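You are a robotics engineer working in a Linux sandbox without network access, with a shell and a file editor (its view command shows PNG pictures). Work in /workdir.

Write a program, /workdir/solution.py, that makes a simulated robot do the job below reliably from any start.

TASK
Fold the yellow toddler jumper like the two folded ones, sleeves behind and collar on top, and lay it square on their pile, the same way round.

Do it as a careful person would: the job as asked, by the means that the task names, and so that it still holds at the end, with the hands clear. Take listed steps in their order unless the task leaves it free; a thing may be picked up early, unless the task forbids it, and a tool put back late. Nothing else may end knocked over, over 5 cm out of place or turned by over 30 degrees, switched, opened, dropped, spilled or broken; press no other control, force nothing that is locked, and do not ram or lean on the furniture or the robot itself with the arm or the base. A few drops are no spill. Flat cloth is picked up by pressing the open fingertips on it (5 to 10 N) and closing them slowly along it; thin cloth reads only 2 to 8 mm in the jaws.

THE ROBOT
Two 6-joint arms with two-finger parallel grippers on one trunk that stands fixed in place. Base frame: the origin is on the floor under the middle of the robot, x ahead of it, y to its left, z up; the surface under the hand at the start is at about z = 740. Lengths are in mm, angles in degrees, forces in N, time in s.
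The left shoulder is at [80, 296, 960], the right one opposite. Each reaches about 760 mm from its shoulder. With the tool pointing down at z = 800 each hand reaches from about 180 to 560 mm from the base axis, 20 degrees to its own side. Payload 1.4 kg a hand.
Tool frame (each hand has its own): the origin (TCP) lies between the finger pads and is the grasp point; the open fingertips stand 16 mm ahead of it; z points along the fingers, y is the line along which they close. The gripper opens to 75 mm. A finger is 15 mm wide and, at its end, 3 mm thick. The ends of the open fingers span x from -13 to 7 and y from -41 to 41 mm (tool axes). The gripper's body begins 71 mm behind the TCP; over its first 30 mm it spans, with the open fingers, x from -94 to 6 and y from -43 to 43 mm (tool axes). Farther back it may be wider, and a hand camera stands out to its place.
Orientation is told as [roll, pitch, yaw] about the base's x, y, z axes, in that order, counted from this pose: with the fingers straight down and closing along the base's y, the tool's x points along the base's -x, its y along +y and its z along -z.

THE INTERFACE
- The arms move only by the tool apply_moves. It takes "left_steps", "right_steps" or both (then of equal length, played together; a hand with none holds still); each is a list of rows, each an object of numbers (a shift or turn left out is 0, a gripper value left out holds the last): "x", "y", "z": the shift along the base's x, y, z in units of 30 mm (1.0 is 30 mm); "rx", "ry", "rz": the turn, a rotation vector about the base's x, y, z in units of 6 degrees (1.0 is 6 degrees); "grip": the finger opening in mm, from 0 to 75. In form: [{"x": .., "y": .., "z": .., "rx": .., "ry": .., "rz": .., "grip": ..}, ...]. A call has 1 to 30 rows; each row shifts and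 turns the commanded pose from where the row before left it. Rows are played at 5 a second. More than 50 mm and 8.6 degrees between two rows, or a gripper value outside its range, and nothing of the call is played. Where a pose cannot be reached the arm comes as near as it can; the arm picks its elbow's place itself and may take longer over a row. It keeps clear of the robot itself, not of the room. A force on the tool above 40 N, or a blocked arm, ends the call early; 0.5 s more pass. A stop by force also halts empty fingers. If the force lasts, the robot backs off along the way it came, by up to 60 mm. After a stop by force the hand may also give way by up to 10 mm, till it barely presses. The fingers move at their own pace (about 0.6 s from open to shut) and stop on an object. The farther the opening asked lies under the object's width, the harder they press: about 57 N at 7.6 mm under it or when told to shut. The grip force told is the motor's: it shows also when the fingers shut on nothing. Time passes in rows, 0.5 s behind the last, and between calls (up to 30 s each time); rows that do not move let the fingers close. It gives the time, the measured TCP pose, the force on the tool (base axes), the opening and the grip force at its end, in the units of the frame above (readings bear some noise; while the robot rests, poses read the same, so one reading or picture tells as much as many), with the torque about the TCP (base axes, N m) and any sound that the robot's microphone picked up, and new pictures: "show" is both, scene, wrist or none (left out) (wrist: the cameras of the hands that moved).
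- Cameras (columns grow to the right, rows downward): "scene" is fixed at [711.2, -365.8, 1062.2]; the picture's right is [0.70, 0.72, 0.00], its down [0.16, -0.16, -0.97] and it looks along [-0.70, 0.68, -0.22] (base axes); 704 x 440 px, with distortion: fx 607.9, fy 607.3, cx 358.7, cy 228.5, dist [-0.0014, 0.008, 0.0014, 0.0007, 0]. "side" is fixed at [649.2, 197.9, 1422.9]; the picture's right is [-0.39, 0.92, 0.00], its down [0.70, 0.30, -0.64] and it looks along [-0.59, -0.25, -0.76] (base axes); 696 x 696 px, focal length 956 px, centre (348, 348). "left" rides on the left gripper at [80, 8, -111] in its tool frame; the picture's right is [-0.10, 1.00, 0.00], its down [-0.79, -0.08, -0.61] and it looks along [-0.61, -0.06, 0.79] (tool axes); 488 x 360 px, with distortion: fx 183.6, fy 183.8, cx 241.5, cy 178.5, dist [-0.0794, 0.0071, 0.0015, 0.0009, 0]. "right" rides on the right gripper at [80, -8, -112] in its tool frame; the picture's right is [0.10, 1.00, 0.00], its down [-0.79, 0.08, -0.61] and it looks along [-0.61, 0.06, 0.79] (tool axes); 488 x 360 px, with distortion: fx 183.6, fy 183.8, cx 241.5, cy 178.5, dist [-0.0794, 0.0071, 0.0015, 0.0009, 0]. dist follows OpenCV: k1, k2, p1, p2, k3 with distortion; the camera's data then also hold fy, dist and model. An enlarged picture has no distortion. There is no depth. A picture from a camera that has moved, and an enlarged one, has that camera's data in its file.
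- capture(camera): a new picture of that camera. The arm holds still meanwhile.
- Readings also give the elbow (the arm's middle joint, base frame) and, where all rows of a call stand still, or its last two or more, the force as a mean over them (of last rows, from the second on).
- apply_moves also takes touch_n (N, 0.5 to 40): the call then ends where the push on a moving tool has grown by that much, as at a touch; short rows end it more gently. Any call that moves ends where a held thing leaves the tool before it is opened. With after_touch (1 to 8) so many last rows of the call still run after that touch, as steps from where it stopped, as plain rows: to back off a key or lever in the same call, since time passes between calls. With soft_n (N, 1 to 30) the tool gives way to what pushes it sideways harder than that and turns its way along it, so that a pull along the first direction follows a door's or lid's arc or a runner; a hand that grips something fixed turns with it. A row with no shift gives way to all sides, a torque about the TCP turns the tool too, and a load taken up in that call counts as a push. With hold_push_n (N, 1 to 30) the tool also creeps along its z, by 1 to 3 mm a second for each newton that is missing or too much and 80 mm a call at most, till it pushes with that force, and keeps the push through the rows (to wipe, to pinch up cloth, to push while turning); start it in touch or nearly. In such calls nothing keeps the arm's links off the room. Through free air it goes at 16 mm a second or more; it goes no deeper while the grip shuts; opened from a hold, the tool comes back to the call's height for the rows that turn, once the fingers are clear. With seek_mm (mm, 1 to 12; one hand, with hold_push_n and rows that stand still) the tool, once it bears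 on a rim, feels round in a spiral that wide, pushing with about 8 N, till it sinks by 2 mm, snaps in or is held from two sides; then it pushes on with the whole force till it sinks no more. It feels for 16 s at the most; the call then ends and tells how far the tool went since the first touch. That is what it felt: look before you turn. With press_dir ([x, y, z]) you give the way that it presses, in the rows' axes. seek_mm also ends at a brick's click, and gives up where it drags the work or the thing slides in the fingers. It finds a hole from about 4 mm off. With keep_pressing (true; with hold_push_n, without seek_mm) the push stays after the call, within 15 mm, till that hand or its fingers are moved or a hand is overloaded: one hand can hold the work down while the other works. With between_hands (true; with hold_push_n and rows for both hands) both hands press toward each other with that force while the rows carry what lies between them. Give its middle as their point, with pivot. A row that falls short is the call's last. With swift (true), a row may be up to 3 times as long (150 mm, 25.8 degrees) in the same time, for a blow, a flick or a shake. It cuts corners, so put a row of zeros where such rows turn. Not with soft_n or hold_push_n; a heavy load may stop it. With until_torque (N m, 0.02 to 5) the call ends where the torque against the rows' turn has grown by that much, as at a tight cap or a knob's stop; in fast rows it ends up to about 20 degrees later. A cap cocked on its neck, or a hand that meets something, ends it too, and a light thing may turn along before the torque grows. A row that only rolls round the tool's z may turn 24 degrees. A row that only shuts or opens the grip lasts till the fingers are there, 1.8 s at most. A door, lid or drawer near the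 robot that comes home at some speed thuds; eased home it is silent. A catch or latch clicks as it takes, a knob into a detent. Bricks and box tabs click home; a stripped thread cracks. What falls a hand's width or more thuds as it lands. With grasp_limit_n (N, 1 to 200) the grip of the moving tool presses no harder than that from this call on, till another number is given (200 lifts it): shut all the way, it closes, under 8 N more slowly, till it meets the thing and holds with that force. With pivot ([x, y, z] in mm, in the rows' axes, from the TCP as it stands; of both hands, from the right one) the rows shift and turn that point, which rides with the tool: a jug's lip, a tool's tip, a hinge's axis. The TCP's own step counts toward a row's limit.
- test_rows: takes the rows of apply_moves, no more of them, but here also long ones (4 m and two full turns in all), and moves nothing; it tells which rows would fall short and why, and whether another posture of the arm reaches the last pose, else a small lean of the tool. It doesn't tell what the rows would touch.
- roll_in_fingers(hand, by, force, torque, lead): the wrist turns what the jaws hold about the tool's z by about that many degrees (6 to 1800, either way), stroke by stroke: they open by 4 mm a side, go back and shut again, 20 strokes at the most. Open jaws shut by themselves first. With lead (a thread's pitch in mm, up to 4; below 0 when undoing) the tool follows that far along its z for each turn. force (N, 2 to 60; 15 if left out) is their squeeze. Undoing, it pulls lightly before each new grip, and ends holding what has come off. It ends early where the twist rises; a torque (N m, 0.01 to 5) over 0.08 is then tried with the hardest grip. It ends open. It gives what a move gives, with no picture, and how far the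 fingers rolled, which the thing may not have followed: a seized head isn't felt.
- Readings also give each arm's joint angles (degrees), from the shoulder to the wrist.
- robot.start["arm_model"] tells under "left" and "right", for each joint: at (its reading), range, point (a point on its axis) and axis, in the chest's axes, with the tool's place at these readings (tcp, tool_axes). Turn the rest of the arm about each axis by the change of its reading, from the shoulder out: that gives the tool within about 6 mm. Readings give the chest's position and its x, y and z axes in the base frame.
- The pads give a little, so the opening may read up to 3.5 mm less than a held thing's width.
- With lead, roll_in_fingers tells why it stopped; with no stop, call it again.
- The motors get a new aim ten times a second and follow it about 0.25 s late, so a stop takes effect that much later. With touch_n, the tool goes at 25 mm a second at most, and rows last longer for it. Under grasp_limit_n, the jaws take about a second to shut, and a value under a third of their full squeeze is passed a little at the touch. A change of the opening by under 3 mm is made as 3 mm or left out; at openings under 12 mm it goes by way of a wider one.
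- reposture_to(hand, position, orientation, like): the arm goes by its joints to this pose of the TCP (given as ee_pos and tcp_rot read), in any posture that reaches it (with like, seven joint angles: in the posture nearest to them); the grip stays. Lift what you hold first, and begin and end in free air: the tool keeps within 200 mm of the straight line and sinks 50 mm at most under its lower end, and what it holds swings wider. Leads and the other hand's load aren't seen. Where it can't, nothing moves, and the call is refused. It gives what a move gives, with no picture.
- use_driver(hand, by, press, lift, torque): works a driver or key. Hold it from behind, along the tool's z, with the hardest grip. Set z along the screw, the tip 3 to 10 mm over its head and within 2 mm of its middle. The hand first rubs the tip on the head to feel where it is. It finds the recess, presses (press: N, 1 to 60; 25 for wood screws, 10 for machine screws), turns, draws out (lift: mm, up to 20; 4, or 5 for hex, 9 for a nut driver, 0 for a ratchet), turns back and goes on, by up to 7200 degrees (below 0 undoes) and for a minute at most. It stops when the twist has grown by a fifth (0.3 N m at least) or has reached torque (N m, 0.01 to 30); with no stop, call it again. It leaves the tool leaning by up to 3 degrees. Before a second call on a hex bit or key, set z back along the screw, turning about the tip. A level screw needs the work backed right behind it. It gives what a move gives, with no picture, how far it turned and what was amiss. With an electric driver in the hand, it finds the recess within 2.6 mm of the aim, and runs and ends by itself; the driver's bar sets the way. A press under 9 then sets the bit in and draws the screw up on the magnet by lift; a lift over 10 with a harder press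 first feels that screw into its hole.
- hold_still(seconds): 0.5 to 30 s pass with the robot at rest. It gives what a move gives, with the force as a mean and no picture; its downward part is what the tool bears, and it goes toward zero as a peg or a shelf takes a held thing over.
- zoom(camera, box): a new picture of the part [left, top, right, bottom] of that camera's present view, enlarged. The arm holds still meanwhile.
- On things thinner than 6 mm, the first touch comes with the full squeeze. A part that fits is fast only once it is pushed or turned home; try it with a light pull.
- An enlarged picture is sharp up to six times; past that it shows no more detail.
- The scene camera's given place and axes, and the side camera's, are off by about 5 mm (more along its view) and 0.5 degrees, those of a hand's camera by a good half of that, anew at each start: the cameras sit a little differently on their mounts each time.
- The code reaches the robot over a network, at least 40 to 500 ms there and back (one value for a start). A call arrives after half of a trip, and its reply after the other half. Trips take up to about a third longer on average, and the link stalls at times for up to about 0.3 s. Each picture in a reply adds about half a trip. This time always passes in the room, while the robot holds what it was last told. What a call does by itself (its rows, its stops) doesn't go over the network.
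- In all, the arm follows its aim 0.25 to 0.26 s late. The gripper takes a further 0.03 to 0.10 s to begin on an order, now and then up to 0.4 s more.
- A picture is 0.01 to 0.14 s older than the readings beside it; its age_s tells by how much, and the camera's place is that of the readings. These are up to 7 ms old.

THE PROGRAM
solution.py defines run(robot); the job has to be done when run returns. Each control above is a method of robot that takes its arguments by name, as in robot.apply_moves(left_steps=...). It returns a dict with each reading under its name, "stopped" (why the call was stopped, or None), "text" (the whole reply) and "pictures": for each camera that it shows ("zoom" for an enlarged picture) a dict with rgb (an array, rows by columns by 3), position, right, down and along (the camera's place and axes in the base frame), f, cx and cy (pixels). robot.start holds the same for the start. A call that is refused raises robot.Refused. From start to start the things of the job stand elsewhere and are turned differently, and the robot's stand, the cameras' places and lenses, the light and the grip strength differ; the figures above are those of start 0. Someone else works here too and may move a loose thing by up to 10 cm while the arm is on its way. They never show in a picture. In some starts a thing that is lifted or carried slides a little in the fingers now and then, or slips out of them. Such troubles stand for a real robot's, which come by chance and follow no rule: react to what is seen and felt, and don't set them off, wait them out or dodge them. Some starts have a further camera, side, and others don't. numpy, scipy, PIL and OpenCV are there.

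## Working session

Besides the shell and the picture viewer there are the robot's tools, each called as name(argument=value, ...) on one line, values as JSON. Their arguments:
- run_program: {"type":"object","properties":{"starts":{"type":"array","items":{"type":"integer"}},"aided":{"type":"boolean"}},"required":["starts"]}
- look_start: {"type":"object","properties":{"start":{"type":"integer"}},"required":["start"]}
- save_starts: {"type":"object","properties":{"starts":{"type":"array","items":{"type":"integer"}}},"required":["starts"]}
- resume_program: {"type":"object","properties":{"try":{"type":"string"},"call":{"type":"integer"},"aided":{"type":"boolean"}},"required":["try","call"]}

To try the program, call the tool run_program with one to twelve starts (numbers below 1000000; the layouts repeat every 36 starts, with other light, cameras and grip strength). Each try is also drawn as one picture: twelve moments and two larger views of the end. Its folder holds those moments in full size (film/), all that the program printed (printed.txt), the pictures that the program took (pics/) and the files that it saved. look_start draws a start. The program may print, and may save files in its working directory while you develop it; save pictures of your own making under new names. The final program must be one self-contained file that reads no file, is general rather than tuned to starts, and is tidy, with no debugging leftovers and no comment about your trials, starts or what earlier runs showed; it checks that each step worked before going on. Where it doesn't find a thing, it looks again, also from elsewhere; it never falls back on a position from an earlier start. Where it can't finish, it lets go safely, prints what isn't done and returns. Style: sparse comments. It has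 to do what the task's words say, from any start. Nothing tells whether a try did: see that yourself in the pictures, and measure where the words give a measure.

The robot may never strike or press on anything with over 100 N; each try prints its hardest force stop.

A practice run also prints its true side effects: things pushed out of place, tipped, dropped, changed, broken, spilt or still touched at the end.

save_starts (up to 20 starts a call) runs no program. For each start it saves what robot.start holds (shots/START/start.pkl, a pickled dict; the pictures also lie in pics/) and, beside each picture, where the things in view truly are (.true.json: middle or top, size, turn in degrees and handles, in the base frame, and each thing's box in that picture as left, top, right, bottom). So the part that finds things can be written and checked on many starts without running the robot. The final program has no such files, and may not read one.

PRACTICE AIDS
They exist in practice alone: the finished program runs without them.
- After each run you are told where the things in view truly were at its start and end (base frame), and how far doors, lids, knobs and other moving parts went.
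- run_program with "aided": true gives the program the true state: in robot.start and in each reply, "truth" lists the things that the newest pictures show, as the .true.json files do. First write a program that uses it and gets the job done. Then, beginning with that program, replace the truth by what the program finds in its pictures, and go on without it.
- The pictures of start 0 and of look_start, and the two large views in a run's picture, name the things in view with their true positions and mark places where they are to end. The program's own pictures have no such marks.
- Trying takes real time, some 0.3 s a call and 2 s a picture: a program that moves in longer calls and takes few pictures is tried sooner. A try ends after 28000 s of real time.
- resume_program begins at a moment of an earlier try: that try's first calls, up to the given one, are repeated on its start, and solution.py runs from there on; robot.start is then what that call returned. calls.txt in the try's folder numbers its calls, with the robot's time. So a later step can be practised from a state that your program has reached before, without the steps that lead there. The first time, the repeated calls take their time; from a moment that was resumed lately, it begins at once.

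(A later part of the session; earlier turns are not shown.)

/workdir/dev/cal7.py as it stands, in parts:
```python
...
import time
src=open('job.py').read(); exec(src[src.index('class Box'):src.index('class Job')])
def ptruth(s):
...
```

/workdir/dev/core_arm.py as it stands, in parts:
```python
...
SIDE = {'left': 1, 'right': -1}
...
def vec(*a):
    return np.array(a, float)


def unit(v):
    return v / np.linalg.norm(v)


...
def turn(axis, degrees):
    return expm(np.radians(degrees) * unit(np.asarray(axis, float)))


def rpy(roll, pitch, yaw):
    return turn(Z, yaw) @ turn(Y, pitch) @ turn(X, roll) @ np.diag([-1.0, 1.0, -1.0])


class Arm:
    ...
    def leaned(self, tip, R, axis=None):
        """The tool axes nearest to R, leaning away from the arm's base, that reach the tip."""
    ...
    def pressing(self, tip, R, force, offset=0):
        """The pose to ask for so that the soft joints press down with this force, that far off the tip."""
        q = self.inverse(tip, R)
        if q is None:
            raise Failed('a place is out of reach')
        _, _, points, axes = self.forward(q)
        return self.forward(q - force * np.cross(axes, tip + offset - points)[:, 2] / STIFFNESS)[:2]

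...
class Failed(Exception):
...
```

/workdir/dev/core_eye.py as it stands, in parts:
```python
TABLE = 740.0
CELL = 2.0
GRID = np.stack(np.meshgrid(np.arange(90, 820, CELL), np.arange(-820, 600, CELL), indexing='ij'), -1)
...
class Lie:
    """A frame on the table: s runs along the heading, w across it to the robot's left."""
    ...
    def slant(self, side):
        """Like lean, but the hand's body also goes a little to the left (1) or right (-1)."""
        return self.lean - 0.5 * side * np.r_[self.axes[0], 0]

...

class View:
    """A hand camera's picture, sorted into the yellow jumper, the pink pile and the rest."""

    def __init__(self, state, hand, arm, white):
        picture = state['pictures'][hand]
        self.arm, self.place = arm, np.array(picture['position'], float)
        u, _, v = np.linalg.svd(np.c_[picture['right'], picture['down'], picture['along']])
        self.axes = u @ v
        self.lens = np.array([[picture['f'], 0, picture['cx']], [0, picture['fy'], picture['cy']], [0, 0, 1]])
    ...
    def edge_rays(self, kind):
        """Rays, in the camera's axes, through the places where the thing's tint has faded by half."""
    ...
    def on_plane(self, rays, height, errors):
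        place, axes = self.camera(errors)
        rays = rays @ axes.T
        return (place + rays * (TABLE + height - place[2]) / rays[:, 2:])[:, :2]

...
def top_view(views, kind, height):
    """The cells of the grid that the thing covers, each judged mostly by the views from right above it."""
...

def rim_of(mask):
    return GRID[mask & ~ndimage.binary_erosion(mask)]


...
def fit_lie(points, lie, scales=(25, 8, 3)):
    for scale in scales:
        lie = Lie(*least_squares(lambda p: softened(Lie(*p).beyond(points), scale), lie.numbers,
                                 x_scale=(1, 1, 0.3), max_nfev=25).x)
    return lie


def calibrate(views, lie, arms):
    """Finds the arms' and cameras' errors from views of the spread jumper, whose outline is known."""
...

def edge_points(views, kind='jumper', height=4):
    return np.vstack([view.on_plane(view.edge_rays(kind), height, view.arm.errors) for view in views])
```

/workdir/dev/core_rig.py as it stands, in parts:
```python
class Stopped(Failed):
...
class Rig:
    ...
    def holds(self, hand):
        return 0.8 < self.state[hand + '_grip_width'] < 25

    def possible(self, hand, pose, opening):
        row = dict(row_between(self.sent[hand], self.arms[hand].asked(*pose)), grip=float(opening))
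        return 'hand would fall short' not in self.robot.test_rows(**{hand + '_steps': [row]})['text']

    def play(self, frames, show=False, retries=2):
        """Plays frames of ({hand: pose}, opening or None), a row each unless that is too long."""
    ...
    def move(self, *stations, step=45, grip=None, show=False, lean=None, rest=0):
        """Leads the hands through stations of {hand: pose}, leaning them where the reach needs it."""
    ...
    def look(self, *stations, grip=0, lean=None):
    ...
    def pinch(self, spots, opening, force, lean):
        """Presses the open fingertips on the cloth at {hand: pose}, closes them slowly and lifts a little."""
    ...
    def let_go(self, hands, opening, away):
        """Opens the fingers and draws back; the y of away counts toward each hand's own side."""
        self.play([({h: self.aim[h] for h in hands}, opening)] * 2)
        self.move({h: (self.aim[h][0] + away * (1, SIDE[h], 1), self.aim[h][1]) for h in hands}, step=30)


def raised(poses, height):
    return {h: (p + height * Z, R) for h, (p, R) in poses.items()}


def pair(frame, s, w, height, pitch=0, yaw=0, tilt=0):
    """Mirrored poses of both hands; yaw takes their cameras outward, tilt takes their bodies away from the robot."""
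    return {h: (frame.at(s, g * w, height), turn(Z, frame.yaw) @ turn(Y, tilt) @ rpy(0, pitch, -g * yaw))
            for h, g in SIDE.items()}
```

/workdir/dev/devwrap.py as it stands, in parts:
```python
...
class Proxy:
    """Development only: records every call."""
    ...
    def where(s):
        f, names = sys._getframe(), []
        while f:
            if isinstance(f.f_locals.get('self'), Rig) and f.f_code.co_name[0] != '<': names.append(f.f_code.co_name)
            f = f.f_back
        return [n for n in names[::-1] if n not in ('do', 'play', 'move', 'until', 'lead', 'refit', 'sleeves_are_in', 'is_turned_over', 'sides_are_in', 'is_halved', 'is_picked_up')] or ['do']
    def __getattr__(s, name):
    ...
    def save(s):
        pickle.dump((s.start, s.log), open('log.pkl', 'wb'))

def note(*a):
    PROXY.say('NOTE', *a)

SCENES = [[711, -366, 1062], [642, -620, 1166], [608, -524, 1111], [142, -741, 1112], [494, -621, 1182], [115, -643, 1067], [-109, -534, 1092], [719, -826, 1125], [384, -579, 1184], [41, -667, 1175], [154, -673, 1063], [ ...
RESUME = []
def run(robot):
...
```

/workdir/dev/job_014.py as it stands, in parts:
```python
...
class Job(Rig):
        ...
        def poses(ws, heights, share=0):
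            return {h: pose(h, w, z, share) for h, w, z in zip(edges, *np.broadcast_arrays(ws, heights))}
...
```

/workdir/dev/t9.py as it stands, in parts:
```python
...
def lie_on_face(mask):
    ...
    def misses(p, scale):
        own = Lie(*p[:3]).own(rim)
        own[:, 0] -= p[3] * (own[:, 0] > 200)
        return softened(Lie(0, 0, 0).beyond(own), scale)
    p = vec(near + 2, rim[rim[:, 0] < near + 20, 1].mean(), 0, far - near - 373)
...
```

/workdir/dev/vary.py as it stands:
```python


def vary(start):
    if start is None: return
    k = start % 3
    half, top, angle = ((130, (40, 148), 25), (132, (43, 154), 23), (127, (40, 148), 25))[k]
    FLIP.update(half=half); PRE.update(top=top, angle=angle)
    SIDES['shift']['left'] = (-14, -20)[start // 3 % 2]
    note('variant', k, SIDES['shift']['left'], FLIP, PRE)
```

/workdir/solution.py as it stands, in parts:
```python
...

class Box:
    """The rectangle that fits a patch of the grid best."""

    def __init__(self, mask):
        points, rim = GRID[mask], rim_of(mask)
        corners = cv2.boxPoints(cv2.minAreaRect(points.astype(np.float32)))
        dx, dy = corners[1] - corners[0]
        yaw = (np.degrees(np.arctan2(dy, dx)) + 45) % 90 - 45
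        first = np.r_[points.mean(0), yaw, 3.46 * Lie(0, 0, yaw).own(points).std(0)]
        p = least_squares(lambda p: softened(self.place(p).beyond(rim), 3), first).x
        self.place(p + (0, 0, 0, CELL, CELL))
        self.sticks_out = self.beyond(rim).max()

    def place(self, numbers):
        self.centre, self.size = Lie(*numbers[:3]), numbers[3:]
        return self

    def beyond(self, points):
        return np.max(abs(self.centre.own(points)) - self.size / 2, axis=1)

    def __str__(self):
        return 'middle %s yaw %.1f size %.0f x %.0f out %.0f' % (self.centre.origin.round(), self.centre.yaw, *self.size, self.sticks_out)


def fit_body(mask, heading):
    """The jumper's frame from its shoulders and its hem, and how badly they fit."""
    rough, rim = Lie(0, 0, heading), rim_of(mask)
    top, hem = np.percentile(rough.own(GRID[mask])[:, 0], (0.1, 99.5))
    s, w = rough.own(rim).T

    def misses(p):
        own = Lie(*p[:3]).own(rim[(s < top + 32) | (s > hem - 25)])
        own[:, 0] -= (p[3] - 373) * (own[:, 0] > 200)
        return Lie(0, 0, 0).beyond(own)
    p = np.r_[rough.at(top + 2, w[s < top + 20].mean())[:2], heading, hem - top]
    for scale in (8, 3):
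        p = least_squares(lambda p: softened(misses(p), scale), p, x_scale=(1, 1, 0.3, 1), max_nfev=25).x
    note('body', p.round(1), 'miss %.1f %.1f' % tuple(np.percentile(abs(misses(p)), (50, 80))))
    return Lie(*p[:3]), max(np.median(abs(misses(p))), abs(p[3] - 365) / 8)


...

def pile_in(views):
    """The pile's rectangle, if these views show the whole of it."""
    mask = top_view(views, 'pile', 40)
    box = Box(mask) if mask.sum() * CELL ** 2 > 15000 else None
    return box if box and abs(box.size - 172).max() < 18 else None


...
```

View /workdir/v/a.png

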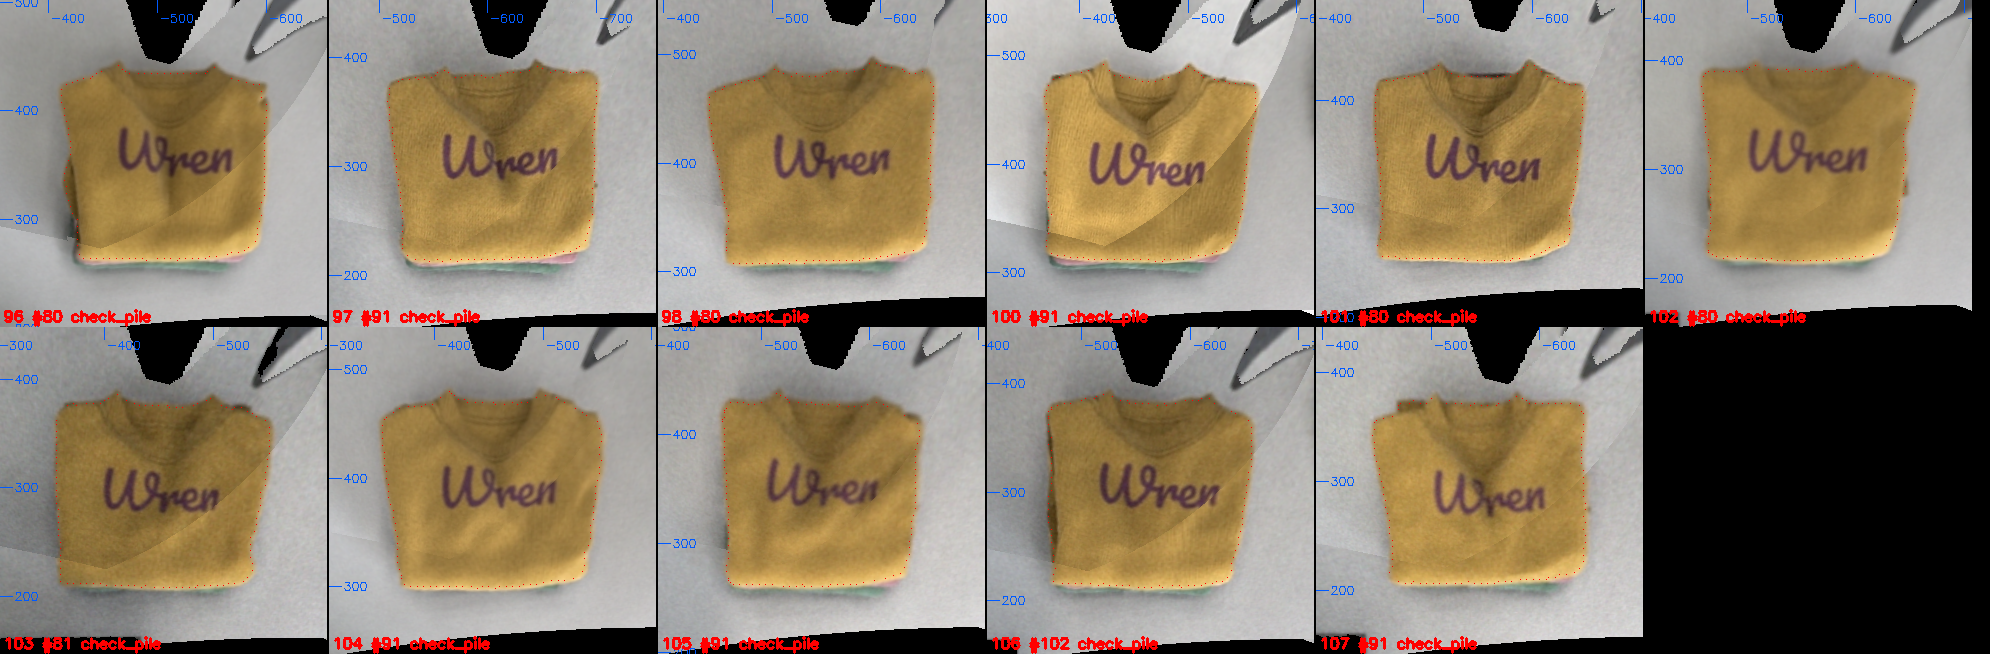

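View /workdir/v/c.png

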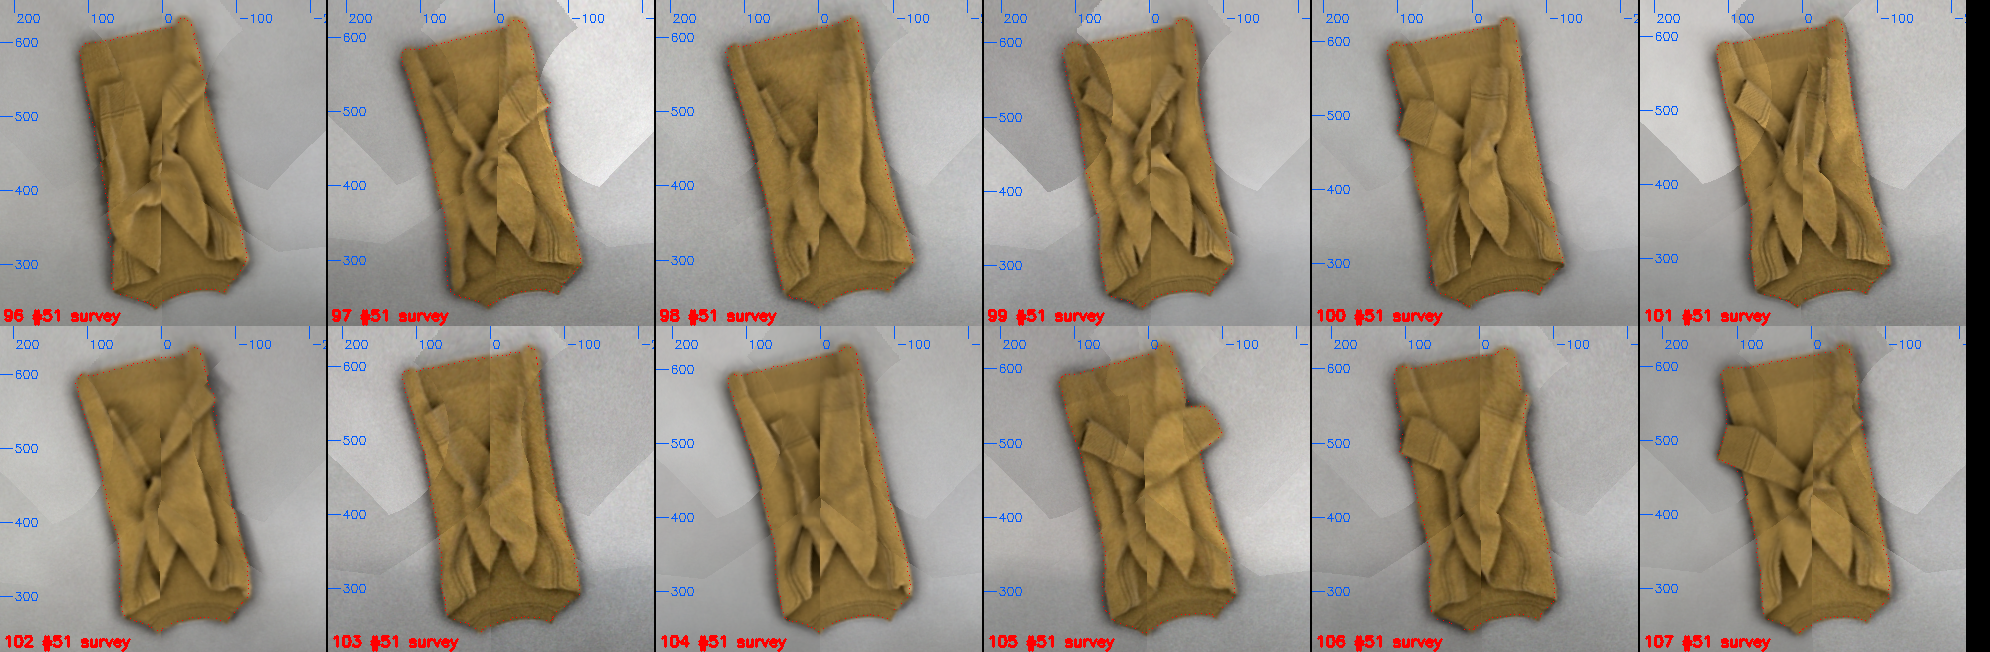

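```bash
cd /workdir/dev && cp job.py job_030.py && cp core_rig.py core_rig_030.py && cp devwrap.py devwrap_030.py && cat fake.py && cat > job.py <<'E'


WORK = Lie(264, -35, 12)    # where the jumper is folded; turned so that the right wrist can take the finished fold
FOLD = 85                   # half the width of the folded jumper
PILE_TOP = 51


def arc(flat):
    """Stations of a half circle that is flattened to this share at its top: (degrees, along, up)."""
    for a in (25, 55, 90, 125, 155, 180):
        k = 1 - (1 - flat) * np.sin(np.radians(a))
        yield a, k * np.cos(np.radians(a)), k * np.sin(np.radians(a))


def edgewise(frame, s, height, tilt, opening=0):
    """The right hand with its far finger's long edge level across this frame, at s."""
    R = turn(Z, frame.yaw) @ turn(Y, -tilt) @ turn(X, 38) @ rpy(0, 0, -90)
    return {'right': (frame.at(s, 57, height) - opening / 2 * R[:, 1], R)}


def parked(hand):
    return {hand: (vec(330, SIDE[hand] * 285, TABLE + 170), rpy(0, 0, -SIDE[hand] * 10))}


class Job(Rig):
    def survey(self, height):
        """Maps the jumper from above; height is that of its edges over the table."""
        stations = [pair(BASE, *a) for a in ((330, 125, 205), (455, 200, 190), (505, 115, 150, -14, 40))]
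        views = self.look(*stations[::1 if self.aim['left'][0][0] < 440 else -1])
        self.mask, self.height = top_view(views, 'jumper', height), height
        if area(self.mask) < 15000:
            views += self.look(*[pair(BASE, 430, 250, 260, 0, yaw) for yaw in (-40, 40)])
            self.mask = top_view(views, 'jumper', height)
        if area(self.mask) < 15000:
            raise Failed('the jumper is not to be seen')
        return views

    def refit(self, height, slack):
        """Maps the jumper again, and follows it if it has shifted by more than the slack."""
        self.survey(height)
        lie, miss = fit_body(self.mask, self.lie.heading)
        if miss > 6:
            raise Failed('the jumper lies rumpled')
        if np.linalg.norm(lie.at(0, 130) - self.lie.at(0, 130)) + 2 * abs(lie.heading - self.lie.heading) > slack:
            self.lie = lie

    def edge(self, hand, s, span=7):
        """How far the jumper reaches out on this hand's side, about s below the collar's top."""
        own = self.lie.own(GRID[self.mask])
        return (SIDE[hand] * own[abs(own[:, 0] - s) < span, 1]).max(initial=0)

    def widest(self, hand, first, last):
        return max((self.edge(hand, s), s) for s in range(first, last + 1, 5))

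    def bump(self, hand):
        """The highest bump on the lower half of this hand's side: its height and its place."""
        along = np.arange(100, 350, 5)
        edges = np.array([self.edge(hand, s, 4) for s in along])
        heights = (edges - ndimage.grey_opening(edges, 15, mode='nearest')) * (along > 190) * (along < 325)
        crest = heights >= heights.max() - 5
        return heights.max(), vec(along[crest].mean(), edges[crest].max())

    def approach(self, poses, opening, lean):
        """Goes to these poses over the jumper and makes sure that its edges there still lie as mapped."""
        views = self.look({**parked('left'), **parked('right'), **poses}, grip=opening, lean=lean)
        points = edge_points(views, 'jumper', self.height)
        points = points[cKDTree([p[:2] for p, _ in poses.values()]).query(points)[0] < 190]
        if len(points) >= 10 and np.median(cKDTree(rim_of(self.mask)).query(points)[0]) > 16:
            raise Stopped('the jumper has moved')

    def take(self, spots, opening, force, lean):
        spots = {h: (p, self.arms[h].leaned(p, R, lean)) for h, (p, R) in spots.items()}
        self.approach(raised(spots, 70), opening, lean)
        for harder in range(3):
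            if self.pinch(spots, opening, force + harder, lean):
                return
            self.let_go(spots, opening, 20 * Z)
        raise Stopped('the fingers closed on nothing')

    def until(self, step, worked, tries=3):
        """Repeats a step until a look shows that it has worked, and tells whether it has."""
        for _ in range(tries):
            try:
                step()
            except Stopped as stop:
                print(f'{step.__name__} was cut short: {stop}')
                self.set_down()
            if worked():
                return True
        return False

    def find_jumper(self):
        """Finds the spread jumper, and the errors of arms and cameras from its outline."""
        for _ in range(3):
            views = self.survey(2)
            line = Lie(0, np.clip(GRID[self.mask][:, 1].mean(), -50, 50), 0)
            views += self.look(*[pair(line, *a) for a in (
                (365, 135, 160, -30, 0), (280, 200, 100, 10, -30), (400, 200, 100, -30, 45),
                (400, 170, 100, 0, 90), (540, 125, 150, -40, 90), (600, 120, 110, -40, 0))])
            middle = GRID[top_view(views, 'jumper', 2)].mean(0)
            lie = fit_lie(edge_points(views, 'jumper', 4), Lie(*middle + (185, 0), 180))
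            self.lie, miss = calibrate(views, lie, list(self.arms.values()))
            self.mask, self.first_views = top_view(views, 'jumper', 2), views
            if miss < 2.5:
                return True
        return False

    def outspread(self):
        return [h for h in SIDE if self.edge(h, 240, 60) > 295]

    def sleeves_in(self):
        """Turns each outspread sleeve over, so that it lies along the side."""
        hands, spot, crease_top, angle = self.outspread(), vec(236, 355), vec(40, 148), 25
        across = vec(-np.sin(np.radians(angle)), np.cos(np.radians(angle)))
        radius = (spot - crease_top) @ across - 14
        middle = spot - (radius + 14) * across

        def at(place, height, tilt=0):
            return {h: pose for h, pose in pair(self.lie, *place, height, 0, angle, tilt).items() if h in hands}
        self.take(at(spot, 1), 34, 6, -Y)
        self.move(*[at(middle + radius * along * across, 14 + radius * up, min(a / 5, 20)) for a, along, up in arc(0.85)], step=30)
        self.move(at(middle - (radius + 2) * across, 15, 20), grip=34)
        last = middle - (radius + 12) * across
        self.move(at(last, 22, 20), at(last - (10, 0), 50, 20), at(last - (70, 0), 100), step=30)

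    def sleeves_are_in(self):
        self.refit(4, 25)
        return not self.outspread()

    def turn_over(self):
        """Lifts the jumper by its shoulders and lays it down toward the robot, on its face."""
        s, w = 47, 130
        self.take(pair(self.lie, s, w, 1, -38, 65), 36, 6, -Y)
        x, y = self.lie.at(s, 0)[:2]
        self.lie, taut = WORK, w + 3
        rising = ((25, 80), (90, 190), (130, 300), (130, 390))
        self.move(*[pair(Lie(0, y, 0), min(x + dx, 710), taut, z, -40, 65) for dx, z in rising], step=35, lean=-Y)

        def lead(*stations, **options):
            self.move(*[pair(WORK, s, taut, *rest) for s, *rest in stations], lean=WORK.lean, **options)
        lead((425, 395, -40, 65, -52), (445, 385, -40, 65, -54), step=25, rest=5)
        lead((445, 360, -40, 65, -51), (405, 325, -40, 65, -38), (320, 270, -40, 65, -14), (205, 175, -40, 65), (125, 85, -33, 75), step=25)
        lead((65, 30, -25, 88), (45, 12, -25, 88), step=25)
        lead((44, 13, -25, 88), grip=30)
        lead((30, 13, -25, 88), (13, 22, -25, 88), (20, 80, -25, 88), step=15)    # strokes the collar flat

    def is_turned_over(self):
        self.refit(5, 0)
        return abs(self.lie.heading) < 90

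    def turn_in(self, hand, s, edge, last, over=0):
        """Gathers the edge at (s, edge) and turns it over to the place last, where it is let go that high."""
        side, lie, opening = SIDE[hand], self.lie, 32

        def at(place, height, roll=20):
            return {hand: (lie.at(place[0], side * place[1], height), turn(Z, lie.yaw) @ turn(X, side * roll) @ rpy(0, 0, 0))}
        held, lean = vec(s, edge - 27), lie.slant(side)
        self.take(at(held + (0, opening / 2), 1, 0), opening, 6, lie.lean)
        if self.state[hand + '_grip_width'] < 2.6:    # only the upper layer is held, and the lower one will lag
            last = last - (0, 0.12 * edge)
        middle, radius = (held + last) / 2, (held - last) / 2
        rise = min(0.88 * np.linalg.norm(radius), 36)
        self.move(*[at(middle + radius * along, 16 + over * a / 180 + rise * np.sin(np.radians(a)), a / 9) for a, along, _ in arc(0.85)],
                  step=18, lean=lean)
        self.move(at(last - (0, 2), over + 17), grip=opening, lean=lean)
        self.move(at(last - (0, 20), over + 20), at(last - (0, 40), over + 32), at(last - (0, 20), 90, 0), at((last[0], 120), 170, 0),
                  step=40, lean=lean)

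    def swing_cuff(self, hand):
        """Takes a cuff that stands out and swings it about the elbow, onto the back."""
        spot, elbow = self.bump(hand)[1] + (6, -16), vec(170, 0)
        radius, first = np.linalg.norm(spot - elbow), np.arctan2(*(spot - elbow)[::-1])

        def at(angle, height):
            place = elbow + radius * vec(np.cos(angle), np.sin(angle))
            return {hand: pair(self.lie, *place, height, -35, 70)[hand]}
        self.take(at(first, 1), 34, 6, self.lie.lean)
        angles = np.linspace(first, np.arcsin(min((FOLD - 30) / radius, 1)), 4)
        self.move(*map(at, angles, (28, 32, 28, 20)), step=15, lean=self.lie.lean)
        self.let_go([hand], 30, vec(0, 15, 60))

    def flaw(self, hand):
        """What still stands out on this hand's side: the whole side, the cuff, the shoulder or nothing."""
        if self.edge(hand, 170, 15) > 150:
            return 'side'
        if self.bump(hand)[0] > 8.5:
            return 'cuff'
        if self.edge(hand, 70, 45) > 122:
            return 'shoulder'
        return None

    def sides_in(self):
        """Turns the sides with the sleeves onto the back, or tucks in what still stands out."""
        for hand, over in zip(SIDE, (0, 7)):
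            flaw = self.flaw(hand)
            if flaw == 'side':
                edge, s = self.widest(hand, 160, 180)
                self.turn_in(hand, s, edge, vec(s - 12, 2 * FOLD + 16 - edge), over)
            elif flaw == 'cuff':
                self.swing_cuff(hand)
            elif flaw == 'shoulder':
                edge, s = self.widest(hand, 30, 110)
                self.turn_in(hand, s, edge, vec(s, 2 * FOLD + 5 - edge))

    def sides_are_in(self):
        self.refit(8, 15)
        return not any(map(self.flaw, SIDE))

    def fold_sides(self):
        return self.until(self.sides_in, self.sides_are_in) or 'side' not in map(self.flaw, SIDE)

    def fold_in_half(self):
        """Lays the shoulders beyond the hem and a little to the left: lifting by the fold draws them back."""
        frame, w, beyond, ends = Box(self.mask).centre, 67, 33, {'left': 8, 'right': -2}
        own = frame.own(GRID[self.mask])
        spots = {h: 15 + own[abs(own[:, 1] - side * w) < 4, 0].min() for h, side in SIDE.items()}
        hem = np.median([own[abs(own[:, 1] - v) < 4, 0].max() for v in range(-60, 61, 10)])
        line = (own[:, 0].min() + hem + beyond) / 2

        def at(a, along, up, base=8, tilt=0):
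            return {h: pair(frame, line - (line - s) * along, w + ends[h] * a / 180, base + a / 9 + (line - s) * up,
                            -33 - a / 26, 97 - a / 11, tilt)[h] for h, s in spots.items()}
        self.move(pair(frame, -120, 110, 120, -25, 70), grip=36)
        self.take(at(0, 1, 0, base=3, tilt=-7), 36, 7, frame.lean)
        self.move(*[at(*station) for station in arc(0.88)], step=25, lean=frame.lean)
        self.let_go(SIDE, 30, vec(0, 25, 70))

    def is_halved(self):
        self.survey(18)
        return Box(self.mask).size.max() < 260

    def find_pile(self):
        """Measures the pile from above, beginning where the first views showed it."""
        self.move(parked('left'))
        views = self.first_views
        for x, y in ((400, -400), (330, -600), (480, -550), (330, -450)):
            for _ in range(2):
                mask = top_view(views, 'pile', 42)
                if area(mask) < 3000:
                    break
                middle = GRID[mask].mean(0)
                views = self.look(*[{'right': (BASE.at(*middle + shift, z), rpy(0, 0, yaw))}
                                    for shift, z, yaw in (((-20, 20), 230, 0), ((-50, 50), 150, -30))])
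                self.pile = pile_in(views)
                if self.pile and np.linalg.norm(self.pile.centre.origin - middle) < 60:
                    return True
            views = self.look({'right': (BASE.at(x, y, 250), rpy(0, 0, -30))})
        return False

    def clamp_fold(self):
        """Shuts the fingers' long edges on the fold and lifts it, so that the jumper hangs flat."""
        self.bite = bite = self.bites.pop(0)
        packet, tilt, wide = Box(self.mask), 8, bite + 21
        frame = Lie(*packet.centre.at(-packet.size[0] / 2, 0)[:2], packet.centre.yaw + 4)

        def press(height, share, opening):
            tip, R = edgewise(frame, bite, height, tilt, opening)['right']
            return {'right': self.arms['right'].pressing(tip, R, 7 * share, 57 * frame.lean)}, opening
        self.move({**parked('left'), **edgewise(frame, bite, 120, tilt + 15, wide)}, grip=wide, lean=frame.lean)
        self.approach(edgewise(frame, bite, 60, tilt, wide), wide, frame.lean)
        self.play([press(z, share, wide) for z, share in ((42, 0), (32, 0), (23, 0.1), (16, 0.3), (13, 0.6), (12, 1), (12, 1))])
        with suppress(Dropped):
            self.play([press(12, 1, w) for w in (*np.linspace(wide, 13, 8)[1:], 0, 0, 0)])
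        if not 3 < self.state['right_grip_width'] < 15:
            self.play([press(12, 0.5, w) for w in (30, 45, wide)])
            self.move(edgewise(frame, bite, 70, tilt, wide), step=15, lean=frame.lean)
            raise Stopped('the fingers did not shut evenly on the fold')
        self.move(*[edgewise(frame, bite + s, *rest) for s, *rest in ((5, 45, 20), (40, 120, 35), (50, 250, 42))], step=25, lean=frame.lean)

    def is_picked_up(self):
        if not self.holds('right') and not self.is_halved():
            raise Failed('the jumper has come unfolded')
        return self.holds('right')

    def pick_up(self):
        self.bites = [45, 38, 45, 35]
        return self.until(self.clamp_fold, self.is_picked_up, len(self.bites))

    def carry_to_pile(self):
        """Takes the hanging jumper to the pile and makes sure that the pile is still there."""
        for _ in range(3):
            frame, lean = self.pile.centre, self.pile.centre.slant(1)
            self.move(edgewise(frame, 115, 255, 42), step=30, lean=lean)
            points = edge_points(self.look(edgewise(frame, 115, 255, 42), grip=None, lean=lean), 'pile', 40)
            if len(points) > 20 and np.percentile(abs(self.pile.beyond(points)), 80) < 12:
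                return self.holds('right')
            self.pile = pile_in(self.look(*[edgewise(frame, s, 340, 25) for s in (130, 30)], grip=None, lean=lean)) or self.pile
        raise Failed('the pile is not to be seen')

    def lay_on_pile(self):
        """Lets the jumper hang just beyond the pile and draws its fold across to the near edge."""
        frame = Lie(*self.pile.centre.at(0, 2)[:2], self.pile.centre.yaw)
        shorter = 0.57 * (self.bite - 35)
        held, low = shorter - 75, PILE_TOP + 14

        def lead(*stations):
            self.move(*[edgewise(frame, *station) for station in stations], step=15, lean=frame.slant(1))

        def opened(tilt, opening):
            return edgewise(frame, held, low + opening * np.sin(np.radians(tilt)), tilt, opening)
        endings = [(tilt, wide) for wide in (50, 36) for tilt in (30, 22, 15, 8)]
        tilt, wide = next(((t, w) for t, w in endings if self.possible('right', opened(t, w + 8)['right'], w)), (4, 30))
        lead((120, 228 - shorter, 45), (114, 196 - shorter, 45), (68, 178 - shorter, 42), (20, 148 - shorter / 2, 25 + tilt / 2))
        lead((held + 48, 108, 10 + tilt * 0.8), (held + 12, 76, tilt), (held, low, tilt))
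        with suppress(Stopped):
            self.play([(opened(tilt, w), w) for w in np.linspace(18, wide, 4)])
        self.rise('right', 140, wide)
        return self.lies_square()

    def lies_square(self):
        pile = self.pile.centre
        stations = [{'right': (pile.at(*place), rpy(0, 0, yaw))} for *place, yaw in ((-10, 20, 250, 0), (50, 20, 220, -20))]
        mask = top_view(self.look(*stations, grip=75), 'jumper', PILE_TOP + 17)
        if area(mask) < 10000:
            raise Failed('the jumper does not lie on the pile')
        box = Box(mask)
        corners = np.array([box.centre.at(*box.size * (a, b) / 2) for a in (-1, 1) for b in (-1, 1)])
        return abs(abs(pile.own(corners)) - self.pile.size / 2).max() < 28 and box.sticks_out < 18


def run(robot):
    job = Job(robot)
    stages = [('finding the spread jumper', job.find_jumper),
              ('turning the sleeves in', lambda: job.until(job.sleeves_in, job.sleeves_are_in)),
              ('turning the jumper over', lambda: job.until(job.turn_over, job.is_turned_over)),
              ('folding the sides back', job.fold_sides),
              ('folding it in half', lambda: job.until(job.fold_in_half, job.is_halved)),
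              ('finding the pile', job.find_pile),
              ('picking it up', job.pick_up),
              ('carrying it to the pile', job.carry_to_pile),
              ('laying it square on the pile', job.lay_on_pile)]
    for n, (name, stage) in enumerate(stages):
        try:
            if not stage():
                raise Failed(f'{name} did not work')
        except (Failed, ValueError, robot.Refused) as failure:
            job.set_down()
            print(f'Gave up: {failure}. Not done:', '; '.join(name for name, _ in stages[n:]))
            return
    print('The jumper lies folded on the pile.')
E
python3 - <<'E'
t=open('/workdir/dev/core_eye.py').read()
old=open('/workdir/dev/job_030.py').read()
t=t.replace("""def edge_points(views, kind='jumper', height=4):
    return np.vstack([view.on_plane(view.edge_rays(kind), height, view.arm.errors) for view in views])""",
"""def edge_points(views, kind, height):
    return np.vstack([np.zeros((0, 2))] + [v.on_plane(v.edge_rays(kind), height, v.arm.errors) for v in views])""")
t=t.replace("def rim_of(mask):","def area(mask):\n    return mask.sum() * CELL ** 2\n\n\ndef rim_of(mask):")
t=t.replace("class View:","BASE = Lie(0, 0, 0)\n\n\nclass View:")
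box=old[old.index("class Box:"):old.index("    def __str__")]
body=old[old.index("def fit_body"):old.index("class Job")]
body=''.join(l for l in body.splitlines(True) if 'note(' not in l).replace("Lie(0, 0, 0).beyond","BASE.beyond")
t=t.rstrip('\n')+"\n\n\n"+body+box+"\n"+'''def pile_in(views):
    """The pile's rectangle, if these views show the whole of it."""
    mask = top_view(views, 'pile', 40)
    box = Box(mask) if area(mask) > 15000 else None
    return box if box and abs(box.size - 172).max() < 18 else None
'''
open('/workdir/dev/core_eye.py','w').write(t)
t=open('/workdir/dev/core_rig.py').read()
t=t.replace('''def raised(poses, height):''','''    def rise(self, hand, height, opening):
        """Lifts a hand to this height, slanting away from its shoulder if the robot's body is in the way."""
        for outward in (0, 20, 45):
            p, R = self.aim[hand]
            top, out = p + max(TABLE + height - p[2], 0) * Z, unit((p - self.arms[hand].points[0]) * (1, 1, 0))
            if outward > 20 or self.possible(hand, (top + (outward - 8) * out, R), opening):
                with suppress(Failed):
                    return self.move({hand: (top + outward * out, R)}, step=15, grip=opening)

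    def set_down(self):
        """Lowers what the hands hold, opens them and lifts them clear."""
        low = TABLE + 90
        holding = [h for h in SIDE if self.holds(h) and self.aim[h][0][2] > low]
        with suppress(Failed):
            if holding:
                self.move({h: (np.r_[self.aim[h][0][:2], low], self.aim[h][1]) for h in holding}, step=25)
        with suppress(Failed):
            self.play([(dict(self.aim), 36)] * 2)
        for h in SIDE:
            self.rise(h, 140, 36)


def raised(poses, height):''').replace("step=30)\n\n\n    def rise","step=30)\n\n    def rise")
open('/workdir/dev/core_rig.py','w').write(t)
E
tail -55 core_eye.py
```

```text
import sys, pickle, os, json, glob, numpy as np, cv2
os.chdir('/tmp')
src=open(os.environ.get('SRC','/workdir/solution.py')).read()
PILES={2:(352,-454),4:(352,-554),7:(352,-454),12:(402,-454),30:(302,-554),33:(352,-554)}
class Fake:
    fake=True
    class Refused(Exception): pass
    def __init__(s,i,g):
        s.g=g; st=s.start=pickle.load(open(f'/workdir/shots/{i}/start.pkl','rb')); s.path=['']
        s.pile=PILES.get(i)
        for f in glob.glob(f'/workdir/shots/{i}/pics/*.true.json'):
            for t in json.load(open(f))['things']:
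                if 'neck' in t: neck=t['neck']
                elif t['name'].startswith('folded') and t['centre'][2]>770: s.pile=t['centre'][:2]
        s.lie=g['Lie'](neck[0]+5,neck[1],180); s.half=g['OUTLINE']; s.z=742
        s.arms={h:g['Arm'](st['arm_model'][h],np.array(st['chest position'])) for h in g['SIDE']}
        s.p={h:np.array(st[h+'_ee_pos'],float) for h in s.arms}; s.R={h:g['rpy'](*st[h+'_tcp_rot']) for h in s.arms}; s.w={h:75 for h in s.arms}
        s.mount={}
        for h in s.arms:
            pic=st['pictures'][h]; s.mount[h]=(s.R[h].T@(pic['position']-s.p[h]),s.R[h].T@np.c_[pic['right'],pic['down'],pic['along']])
        s.t=0; s.n=0
    def render(s,h):
        pic=dict(s.start['pictures'][h]); c=s.p[h]+s.R[h]@s.mount[h][0]; A=s.R[h]@s.mount[h][1]
        pic.update(position=c,right=A[:,0],down=A[:,1],along=A[:,2])
        K=np.array([[pic['f'],0,pic['cx']],[0,pic['fy'],pic['cy']],[0,0,1]])
        if not hasattr(s,'rays'+h):
            uv=np.stack(np.meshgrid(np.arange(488.),np.arange(360.)),-1).reshape(-1,1,2)
            u=cv2.undistortPointsIter(uv,K,pic['dist'],None,None,(3,30,1e-6))[:,0]; setattr(s,'rays'+h,np.c_[u,np.ones(len(u))].reshape(360,488,3))
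        d=getattr(s,'rays'+h)@A.T; img=np.full((360,488,3),130,np.uint8)
        def paint(poly,z,col):
            m=np.zeros((2000,1000),np.uint8); cv2.fillPoly(m,[np.round(poly+(0,1000)).astype(np.int32)],1)
            P=c+d*((z-c[2])/np.minimum(d[...,2:],-1e-3))
            img[cv2.remap(m,P[...,0].astype(np.float32),(P[...,1]+1000).astype(np.float32),cv2.INTER_NEAREST)>0]=col
        paint(np.array(s.pile)+np.array([(-85,-85),(85,-85),(85,85),(-85,85)]),782,(115,86,88))
        own=np.vstack([s.half,s.half[::-1]*(1,-1)]); paint(s.lie.origin+own@s.lie.axes,s.z,(91,73,35))
        pic['rgb']=img; return pic
    def apply_moves(s,show=None,**k):
        g=s.g; out=dict(s.start,stopped=None,text='',pictures={}); s.n+=1
        mv=os.environ.get('MOVE','').split(',')
        if mv[0] and mv[0] in s.path and not hasattr(s,'moved'):
            s.moved=1; d=np.array([float(mv[2]),float(mv[3])])
            if mv[1]=='pile': s.pile=tuple(np.array(s.pile)+d)
            else: s.lie=g['Lie'](*(s.lie.origin+d),s.lie.heading+float(mv[4]))
        n=max(len(k.get(h+'_steps') or []) for h in s.arms); track={}
        for h in s.arms:
            rows=k.get(h+'_steps') or []
            assert len(rows)<=30
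            track[h]=[] if rows else [s.shape(h)]*n
            for r in rows:
                dp=np.array([r.get(a,0) for a in 'xyz'])*30; dr=np.array([r.get(a,0) for a in ('rx','ry','rz')])*6
                assert np.linalg.norm(dp)<=50 and np.linalg.norm(dr)<=8.6
                s.p[h]=s.p[h]+dp; s.R[h]=g['expm'](np.radians(dr))@s.R[h]
                q=s.arms[h].inverse(s.p[h]+s.R[h]@g['TIP'],s.R[h])
                if q is None or (q<s.arms[h].limits[:,0]).any() or (q>s.arms[h].limits[:,1]).any(): print('  unreachable',s.path,h,s.p[h].round())
                cam=s.p[h]+s.R[h]@s.mount[h][0]
                if cam[2]<775+min(0,(s.p[h]+s.R[h]@g['TIP'])[2]-742) or (cam[2]<865 and cam[0]<200 and abs(cam[1])<400): print('  camera low',s.path,h,cam.round())
                track[h].append(s.shape(h))
                if 'grip' in r:
                    if s.w[h]==0 and r['grip']>0 and s.p[h][2]<850: s.released(h)
                    s.w[h]=r['grip']
            q=s.arms[h].inverse(s.p[h]+s.R[h]@g['TIP'],s.R[h])
            out[h+'_ee_pos']=s.p[h]+(0,0,max(0,740-min((s.p[h]+s.R[h]@(g['TIP']+(0,e*s.w[h]/2,0)))[2] for e in (-1,1)))); out[h+'_tcp_rot']=g['Rotation'].from_matrix(s.R[h]@np.diag([-1.,1,-1])).as_euler('xyz',degrees=True).round(3).tolist()
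            if q is not None: out[h+'_joint angles']=np.insert(np.degrees(q),2,0)
            out[h+'_grip_width']=max(s.w[h],4)
            if show and rows: out['pictures'][h]=s.render(h)
        gap=min(np.min(np.linalg.norm(a[:,None,:3]-b[None,:,:3],axis=2)-a[:,None,3]-b[None,:,3]) for a,b in zip(track['left'],track['right']))
        if gap<75: print('  hands close %.0f'%gap,s.path,s.p['left'].round(),s.p['right'].round())
        s.t+=0.2*max(len(k.get(h+'_steps') or []) for h in s.arms)+0.8; out['clock']=round(s.t,1)
        s.last=out; return out
    def shape(s,h):
        g=s.g; p,R=s.p[h],s.R[h]
        own=[(0,0,0,12),(-15,0,-35,25)]+[(x,y,-86,17) for x in (-78,-45,-10) for y in (-28,0,28)]+[(0,0,-125,35),(0,0,-165,38),(80,0,-111,24),(40,0,-125,12)]
        out=[np.r_[p+R@np.array(o[:3]),o[3]] for o in own]
        q=s.arms[h].inverse(p+R@g['TIP'],R)
        if q is not None:
            pts=s.arms[h].forward(q)[2]; w=p+R@g['TIP']+R@s.arms[h].wrist
            for a,b in ((pts[1],pts[2]),(pts[2],pts[3]),(pts[3],w)): out+=[np.r_[a+(b-a)*t,38] for t in np.linspace(0,1,7)]
        return np.array(out)
    def released(s,h):
        g=s.g; O=g['OUTLINE']; p=s.p[h]+s.R[h]@g['TIP']; rect=lambda a:np.array([(0,0),(0,92),(a,92),(a,0)],float)
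        if 'turn_over' in s.path and h=='right':
            s.lie=g['WORK']; s.half=np.vstack([O[:6],[(80,170),(178,210),(330,150),(330,134)],O[20:]])
        if 'sleeves_in' in s.path and h=='right': s.half=np.vstack([O[:5],[(35,135),(190,198),(200,160),(248,152)],O[19:]])
        if 'turn_in' in s.path and h=='right': s.half=np.vstack([O[:4],[(25,92),(360,92),(360,0)]]); s.z=750
        if 'fold_in_half' in s.path and h=='right': s.lie=g['Lie'](*s.lie.at(200,0)[:2],s.lie.heading); s.half=rect(190); s.z=758
        if ('lay_on_pile' in s.path or 'carry' in s.path): s.lie=g['Lie'](s.pile[0]-90,s.pile[1],0); s.z=808
    def capture(s,**k): return dict(s.last,pictures={})
    def hold_still(s,**k): return dict(s.last,pictures={})
    def test_rows(s,**k): return dict(text='')
for i in map(int,sys.argv[1:]):
    g={}; exec(src,g); f=Fake(i,g); print('start',i); g['run'](f); print('  time',round(f.t),'calls',f.n)
    if os.environ.get('V'): os.system('grep NOTE log.txt')
    for arm, errors in errors_of(p).items():
        arm.errors = errors
    # A shift of both arms alike does not show in the pictures, so the readings settle it.
    common = np.mean([arm.asked(vec(300, 0, TABLE), rpy(0, 0, 0))[0][0] - 300 for arm in arms])
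    for arm in arms:
        arm.errors[12] += common
    return Lie(*p[:3] + (common, 0, 0)), np.median(abs(misses(p)))


def edge_points(views, kind, height):
    return np.vstack([np.zeros((0, 2))] + [v.on_plane(v.edge_rays(kind), height, v.arm.errors) for v in views])


def fit_body(mask, heading):
    """The jumper's frame from its shoulders and its hem, and how badly they fit."""
    rough, rim = Lie(0, 0, heading), rim_of(mask)
    top, hem = np.percentile(rough.own(GRID[mask])[:, 0], (0.1, 99.5))
    s, w = rough.own(rim).T

    def misses(p):
        own = Lie(*p[:3]).own(rim[(s < top + 32) | (s > hem - 25)])
        own[:, 0] -= (p[3] - 373) * (own[:, 0] > 200)
        return BASE.beyond(own)
    p = np.r_[rough.at(top + 2, w[s < top + 20].mean())[:2], heading, hem - top]
    for scale in (8, 3):
        p = least_squares(lambda p: softened(misses(p), scale), p, x_scale=(1, 1, 0.3, 1), max_nfev=25).x
    return Lie(*p[:3]), max(np.median(abs(misses(p))), abs(p[3] - 365) / 8)


class Box:
    """The rectangle that fits a patch of the grid best."""

    def __init__(self, mask):
        points, rim = GRID[mask], rim_of(mask)
        corners = cv2.boxPoints(cv2.minAreaRect(points.astype(np.float32)))
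        dx, dy = corners[1] - corners[0]
        yaw = (np.degrees(np.arctan2(dy, dx)) + 45) % 90 - 45
        first = np.r_[points.mean(0), yaw, 3.46 * Lie(0, 0, yaw).own(points).std(0)]
        p = least_squares(lambda p: softened(self.place(p).beyond(rim), 3), first).x
        self.place(p + (0, 0, 0, CELL, CELL))
        self.sticks_out = self.beyond(rim).max()

    def place(self, numbers):
        self.centre, self.size = Lie(*numbers[:3]), numbers[3:]
        return self

    def beyond(self, points):
        return np.max(abs(self.centre.own(points)) - self.size / 2, axis=1)


def pile_in(views):
    """The pile's rectangle, if these views show the whole of it."""
    mask = top_view(views, 'pile', 40)
    box = Box(mask) if area(mask) > 15000 else None
    return box if box and abs(box.size - 172).max() < 18 else None
```

```bash
cd /workdir/dev && python3 - <<'E'
t=open('devwrap_030.py').read()
t=t.replace("""        return [n for n in names[::-1] if n not in ('do',""","""        if 'lies_square' in names: names = [n.replace('lies_square', 'check_pile') for n in names if n != 'lay_on_pile']
        return [n for n in names[::-1] if n not in ('do', 'wrapped', 'fold_sides',""")
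head=t[:t.index("RESUME = []")]
tail='''
def show(b):
    return b and 'middle %s yaw %.1f size %.0f x %.0f out %.0f' % (b.centre.origin.round(), b.centre.yaw, *b.size, b.sticks_out)
def watch(cls, name, before=None, after=None):
    f = getattr(cls, name)
    def wrapped(self, *a, **k):
        if before: before(self, *a, **k)
        try: out = f(self, *a, **k)
        except Exception as e:
            if not hasattr(e, 'told'): e.told = note('STOP', name, repr(e)[:110])
            raise
        if after: after(self, out, *a, **k)
        return out
    wrapped.__name__ = name
    setattr(cls, name, wrapped)
watch(Job, '__init__', after=lambda j, o, *a: setattr(PROXY, 'rig', j))
watch(Job, 'refit', after=lambda j, o, *a: note('widths', [[int(j.edge(h, s)) for s in (40, 100, 160, 200, 260, 310, 345)] for h in SIDE]))
watch(Job, 'pinch', after=lambda j, o, spots, *a: note('pinch', int(not o), [j.state[h + '_grip_width'] for h in spots]))
watch(Job, 'turn_in', lambda j, h, s, e, last, *a: note('turn in', h, np.r_[s, e, last].round()))
watch(Job, 'swing_cuff', lambda j, h: note('cuff', h, np.hstack(j.bump(h)).round()))
watch(Job, 'fold_in_half', lambda j: note('strip', show(Box(j.mask))))
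watch(Job, 'find_jumper', after=lambda j, o: note('jumper', j.lie.numbers.round(1), [np.degrees(a.errors[:6]).round(1) for a in j.arms.values()]))
watch(Job, 'find_pile', after=lambda j, o: note('pile', show(j.pile)))
watch(Job, 'clamp_fold', lambda j: note('packet', show(Box(j.mask))), lambda j, o: note('clamp', j.state['right_grip_width']))
watch(Box, '__init__', after=lambda b, o, m: globals().update(LAST=b))
watch(Job, 'lies_square', after=lambda j, o: note('on pile', show(LAST), 'off', (LAST.centre.origin - j.pile.centre.origin).round()))
watch(Job, 'possible', after=lambda j, o, h, pose, w: note('end', o, w))
for name in ('take', 'approach', 'sleeves_in', 'turn_over', 'sides_in', 'carry_to_pile', 'lay_on_pile'): watch(Job, name)
real_run = run
def run(robot):
    global PROXY
    PROXY = robot = Proxy(robot)
    vary(int(np.argmin(np.linalg.norm(np.array(SCENES) - np.array(robot.start['pictures']['scene']['position']), axis=1))))
    try:
        real_run(robot)
    except Exception as e:
        tb = traceback.extract_tb(e.__traceback__)
        note('FAILED', repr(e)[:150], [(t.name, t.lineno) for t in tb[1:]])
        print('FAILED', len(robot.log), repr(e)[:90], [t.name for t in tb[2:]])
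    finally:
        robot.save()
'''
open('devwrap.py','w').write(head+tail)
open('vary.py','w').write("\n\ndef vary(start):\n    pass\n")
E
cat > final.sh <<'E'
#!/bin/sh
cd /workdir/dev; cat core_arm.py core_eye.py core_rig.py job.py > ../solution.py
E
chmod +x final.sh; ./build.sh; V=1 python3 fake.py 0 2>&1 | tail -32; python3 fake.py 15 27 31 12; MOVE=carry_to_pile,pile,60,-50 python3 fake.py 0;  MOVE=sides_in,j,40,50,10 python3 fake.py 0; python3 -m pyflakes ../solution.py 2>&1 | head
```

```text
NOTE jumper [546.5  99.7 180. ] [array([ 0. ,  0.2, -0.4,  0.4,  0. ,  0. ]), array([ 0. ,  0.2, -0.4,  0.4, -0. , -0. ])]
NOTE pinch 0 [4, 4]
NOTE widths [[138, 162, 188, 176, 150, 140, 136], [137, 161, 185, 177, 147, 139, 133]]
NOTE pinch 0 [4, 4]
NOTE widths [[147, 179, 203, 199, 176, 156, 132], [148, 179, 202, 200, 176, 157, 133]]
NOTE turn in left [180. 208. 168. -22.]
NOTE pinch 0 [4]
NOTE turn in right [180. 207. 168. -21.]
NOTE pinch 0 [4]
NOTE widths [[91, 90, 89, 89, 89, 89, 89], [92, 91, 91, 90, 91, 90, 91]]
NOTE strip middle [443.   3.] yaw 12.1 size 357 x 181 out 8
NOTE pinch 0 [4, 4]
NOTE pile middle [ 303. -453.] yaw 0.1 size 172 x 172 out 1
NOTE packet middle [553.  26.] yaw 12.1 size 189 x 182 out 2
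NOTE clamp 4
NOTE end True 50
NOTE end True 50
NOTE on pile middle [ 308. -453.] yaw 0.0 size 190 x 184 out 1 off [5. 0.]
start 0
The jumper lies folded on the pile.
  time 203 calls 81
start 15
The jumper lies folded on the pile.
  time 207 calls 81
start 27
The jumper lies folded on the pile.
  time 202 calls 81
start 31
The jumper lies folded on the pile.
  time 202 calls 81
start 12
The jumper lies folded on the pile.
  time 201 calls 81
start 0
The jumper lies folded on the pile.
  time 210 calls 85
start 0
sides_in was cut short: the jumper has moved
  hands close 61 ['sides_in', 'turn_in'] [327. 286. 925.] [500. -35. 924.]
Gave up: a place is out of reach. Not done: picking it up; carrying it to the pile; laying it square on the pile
  time 195 calls 80
python3.13: No module named pyflakes
```

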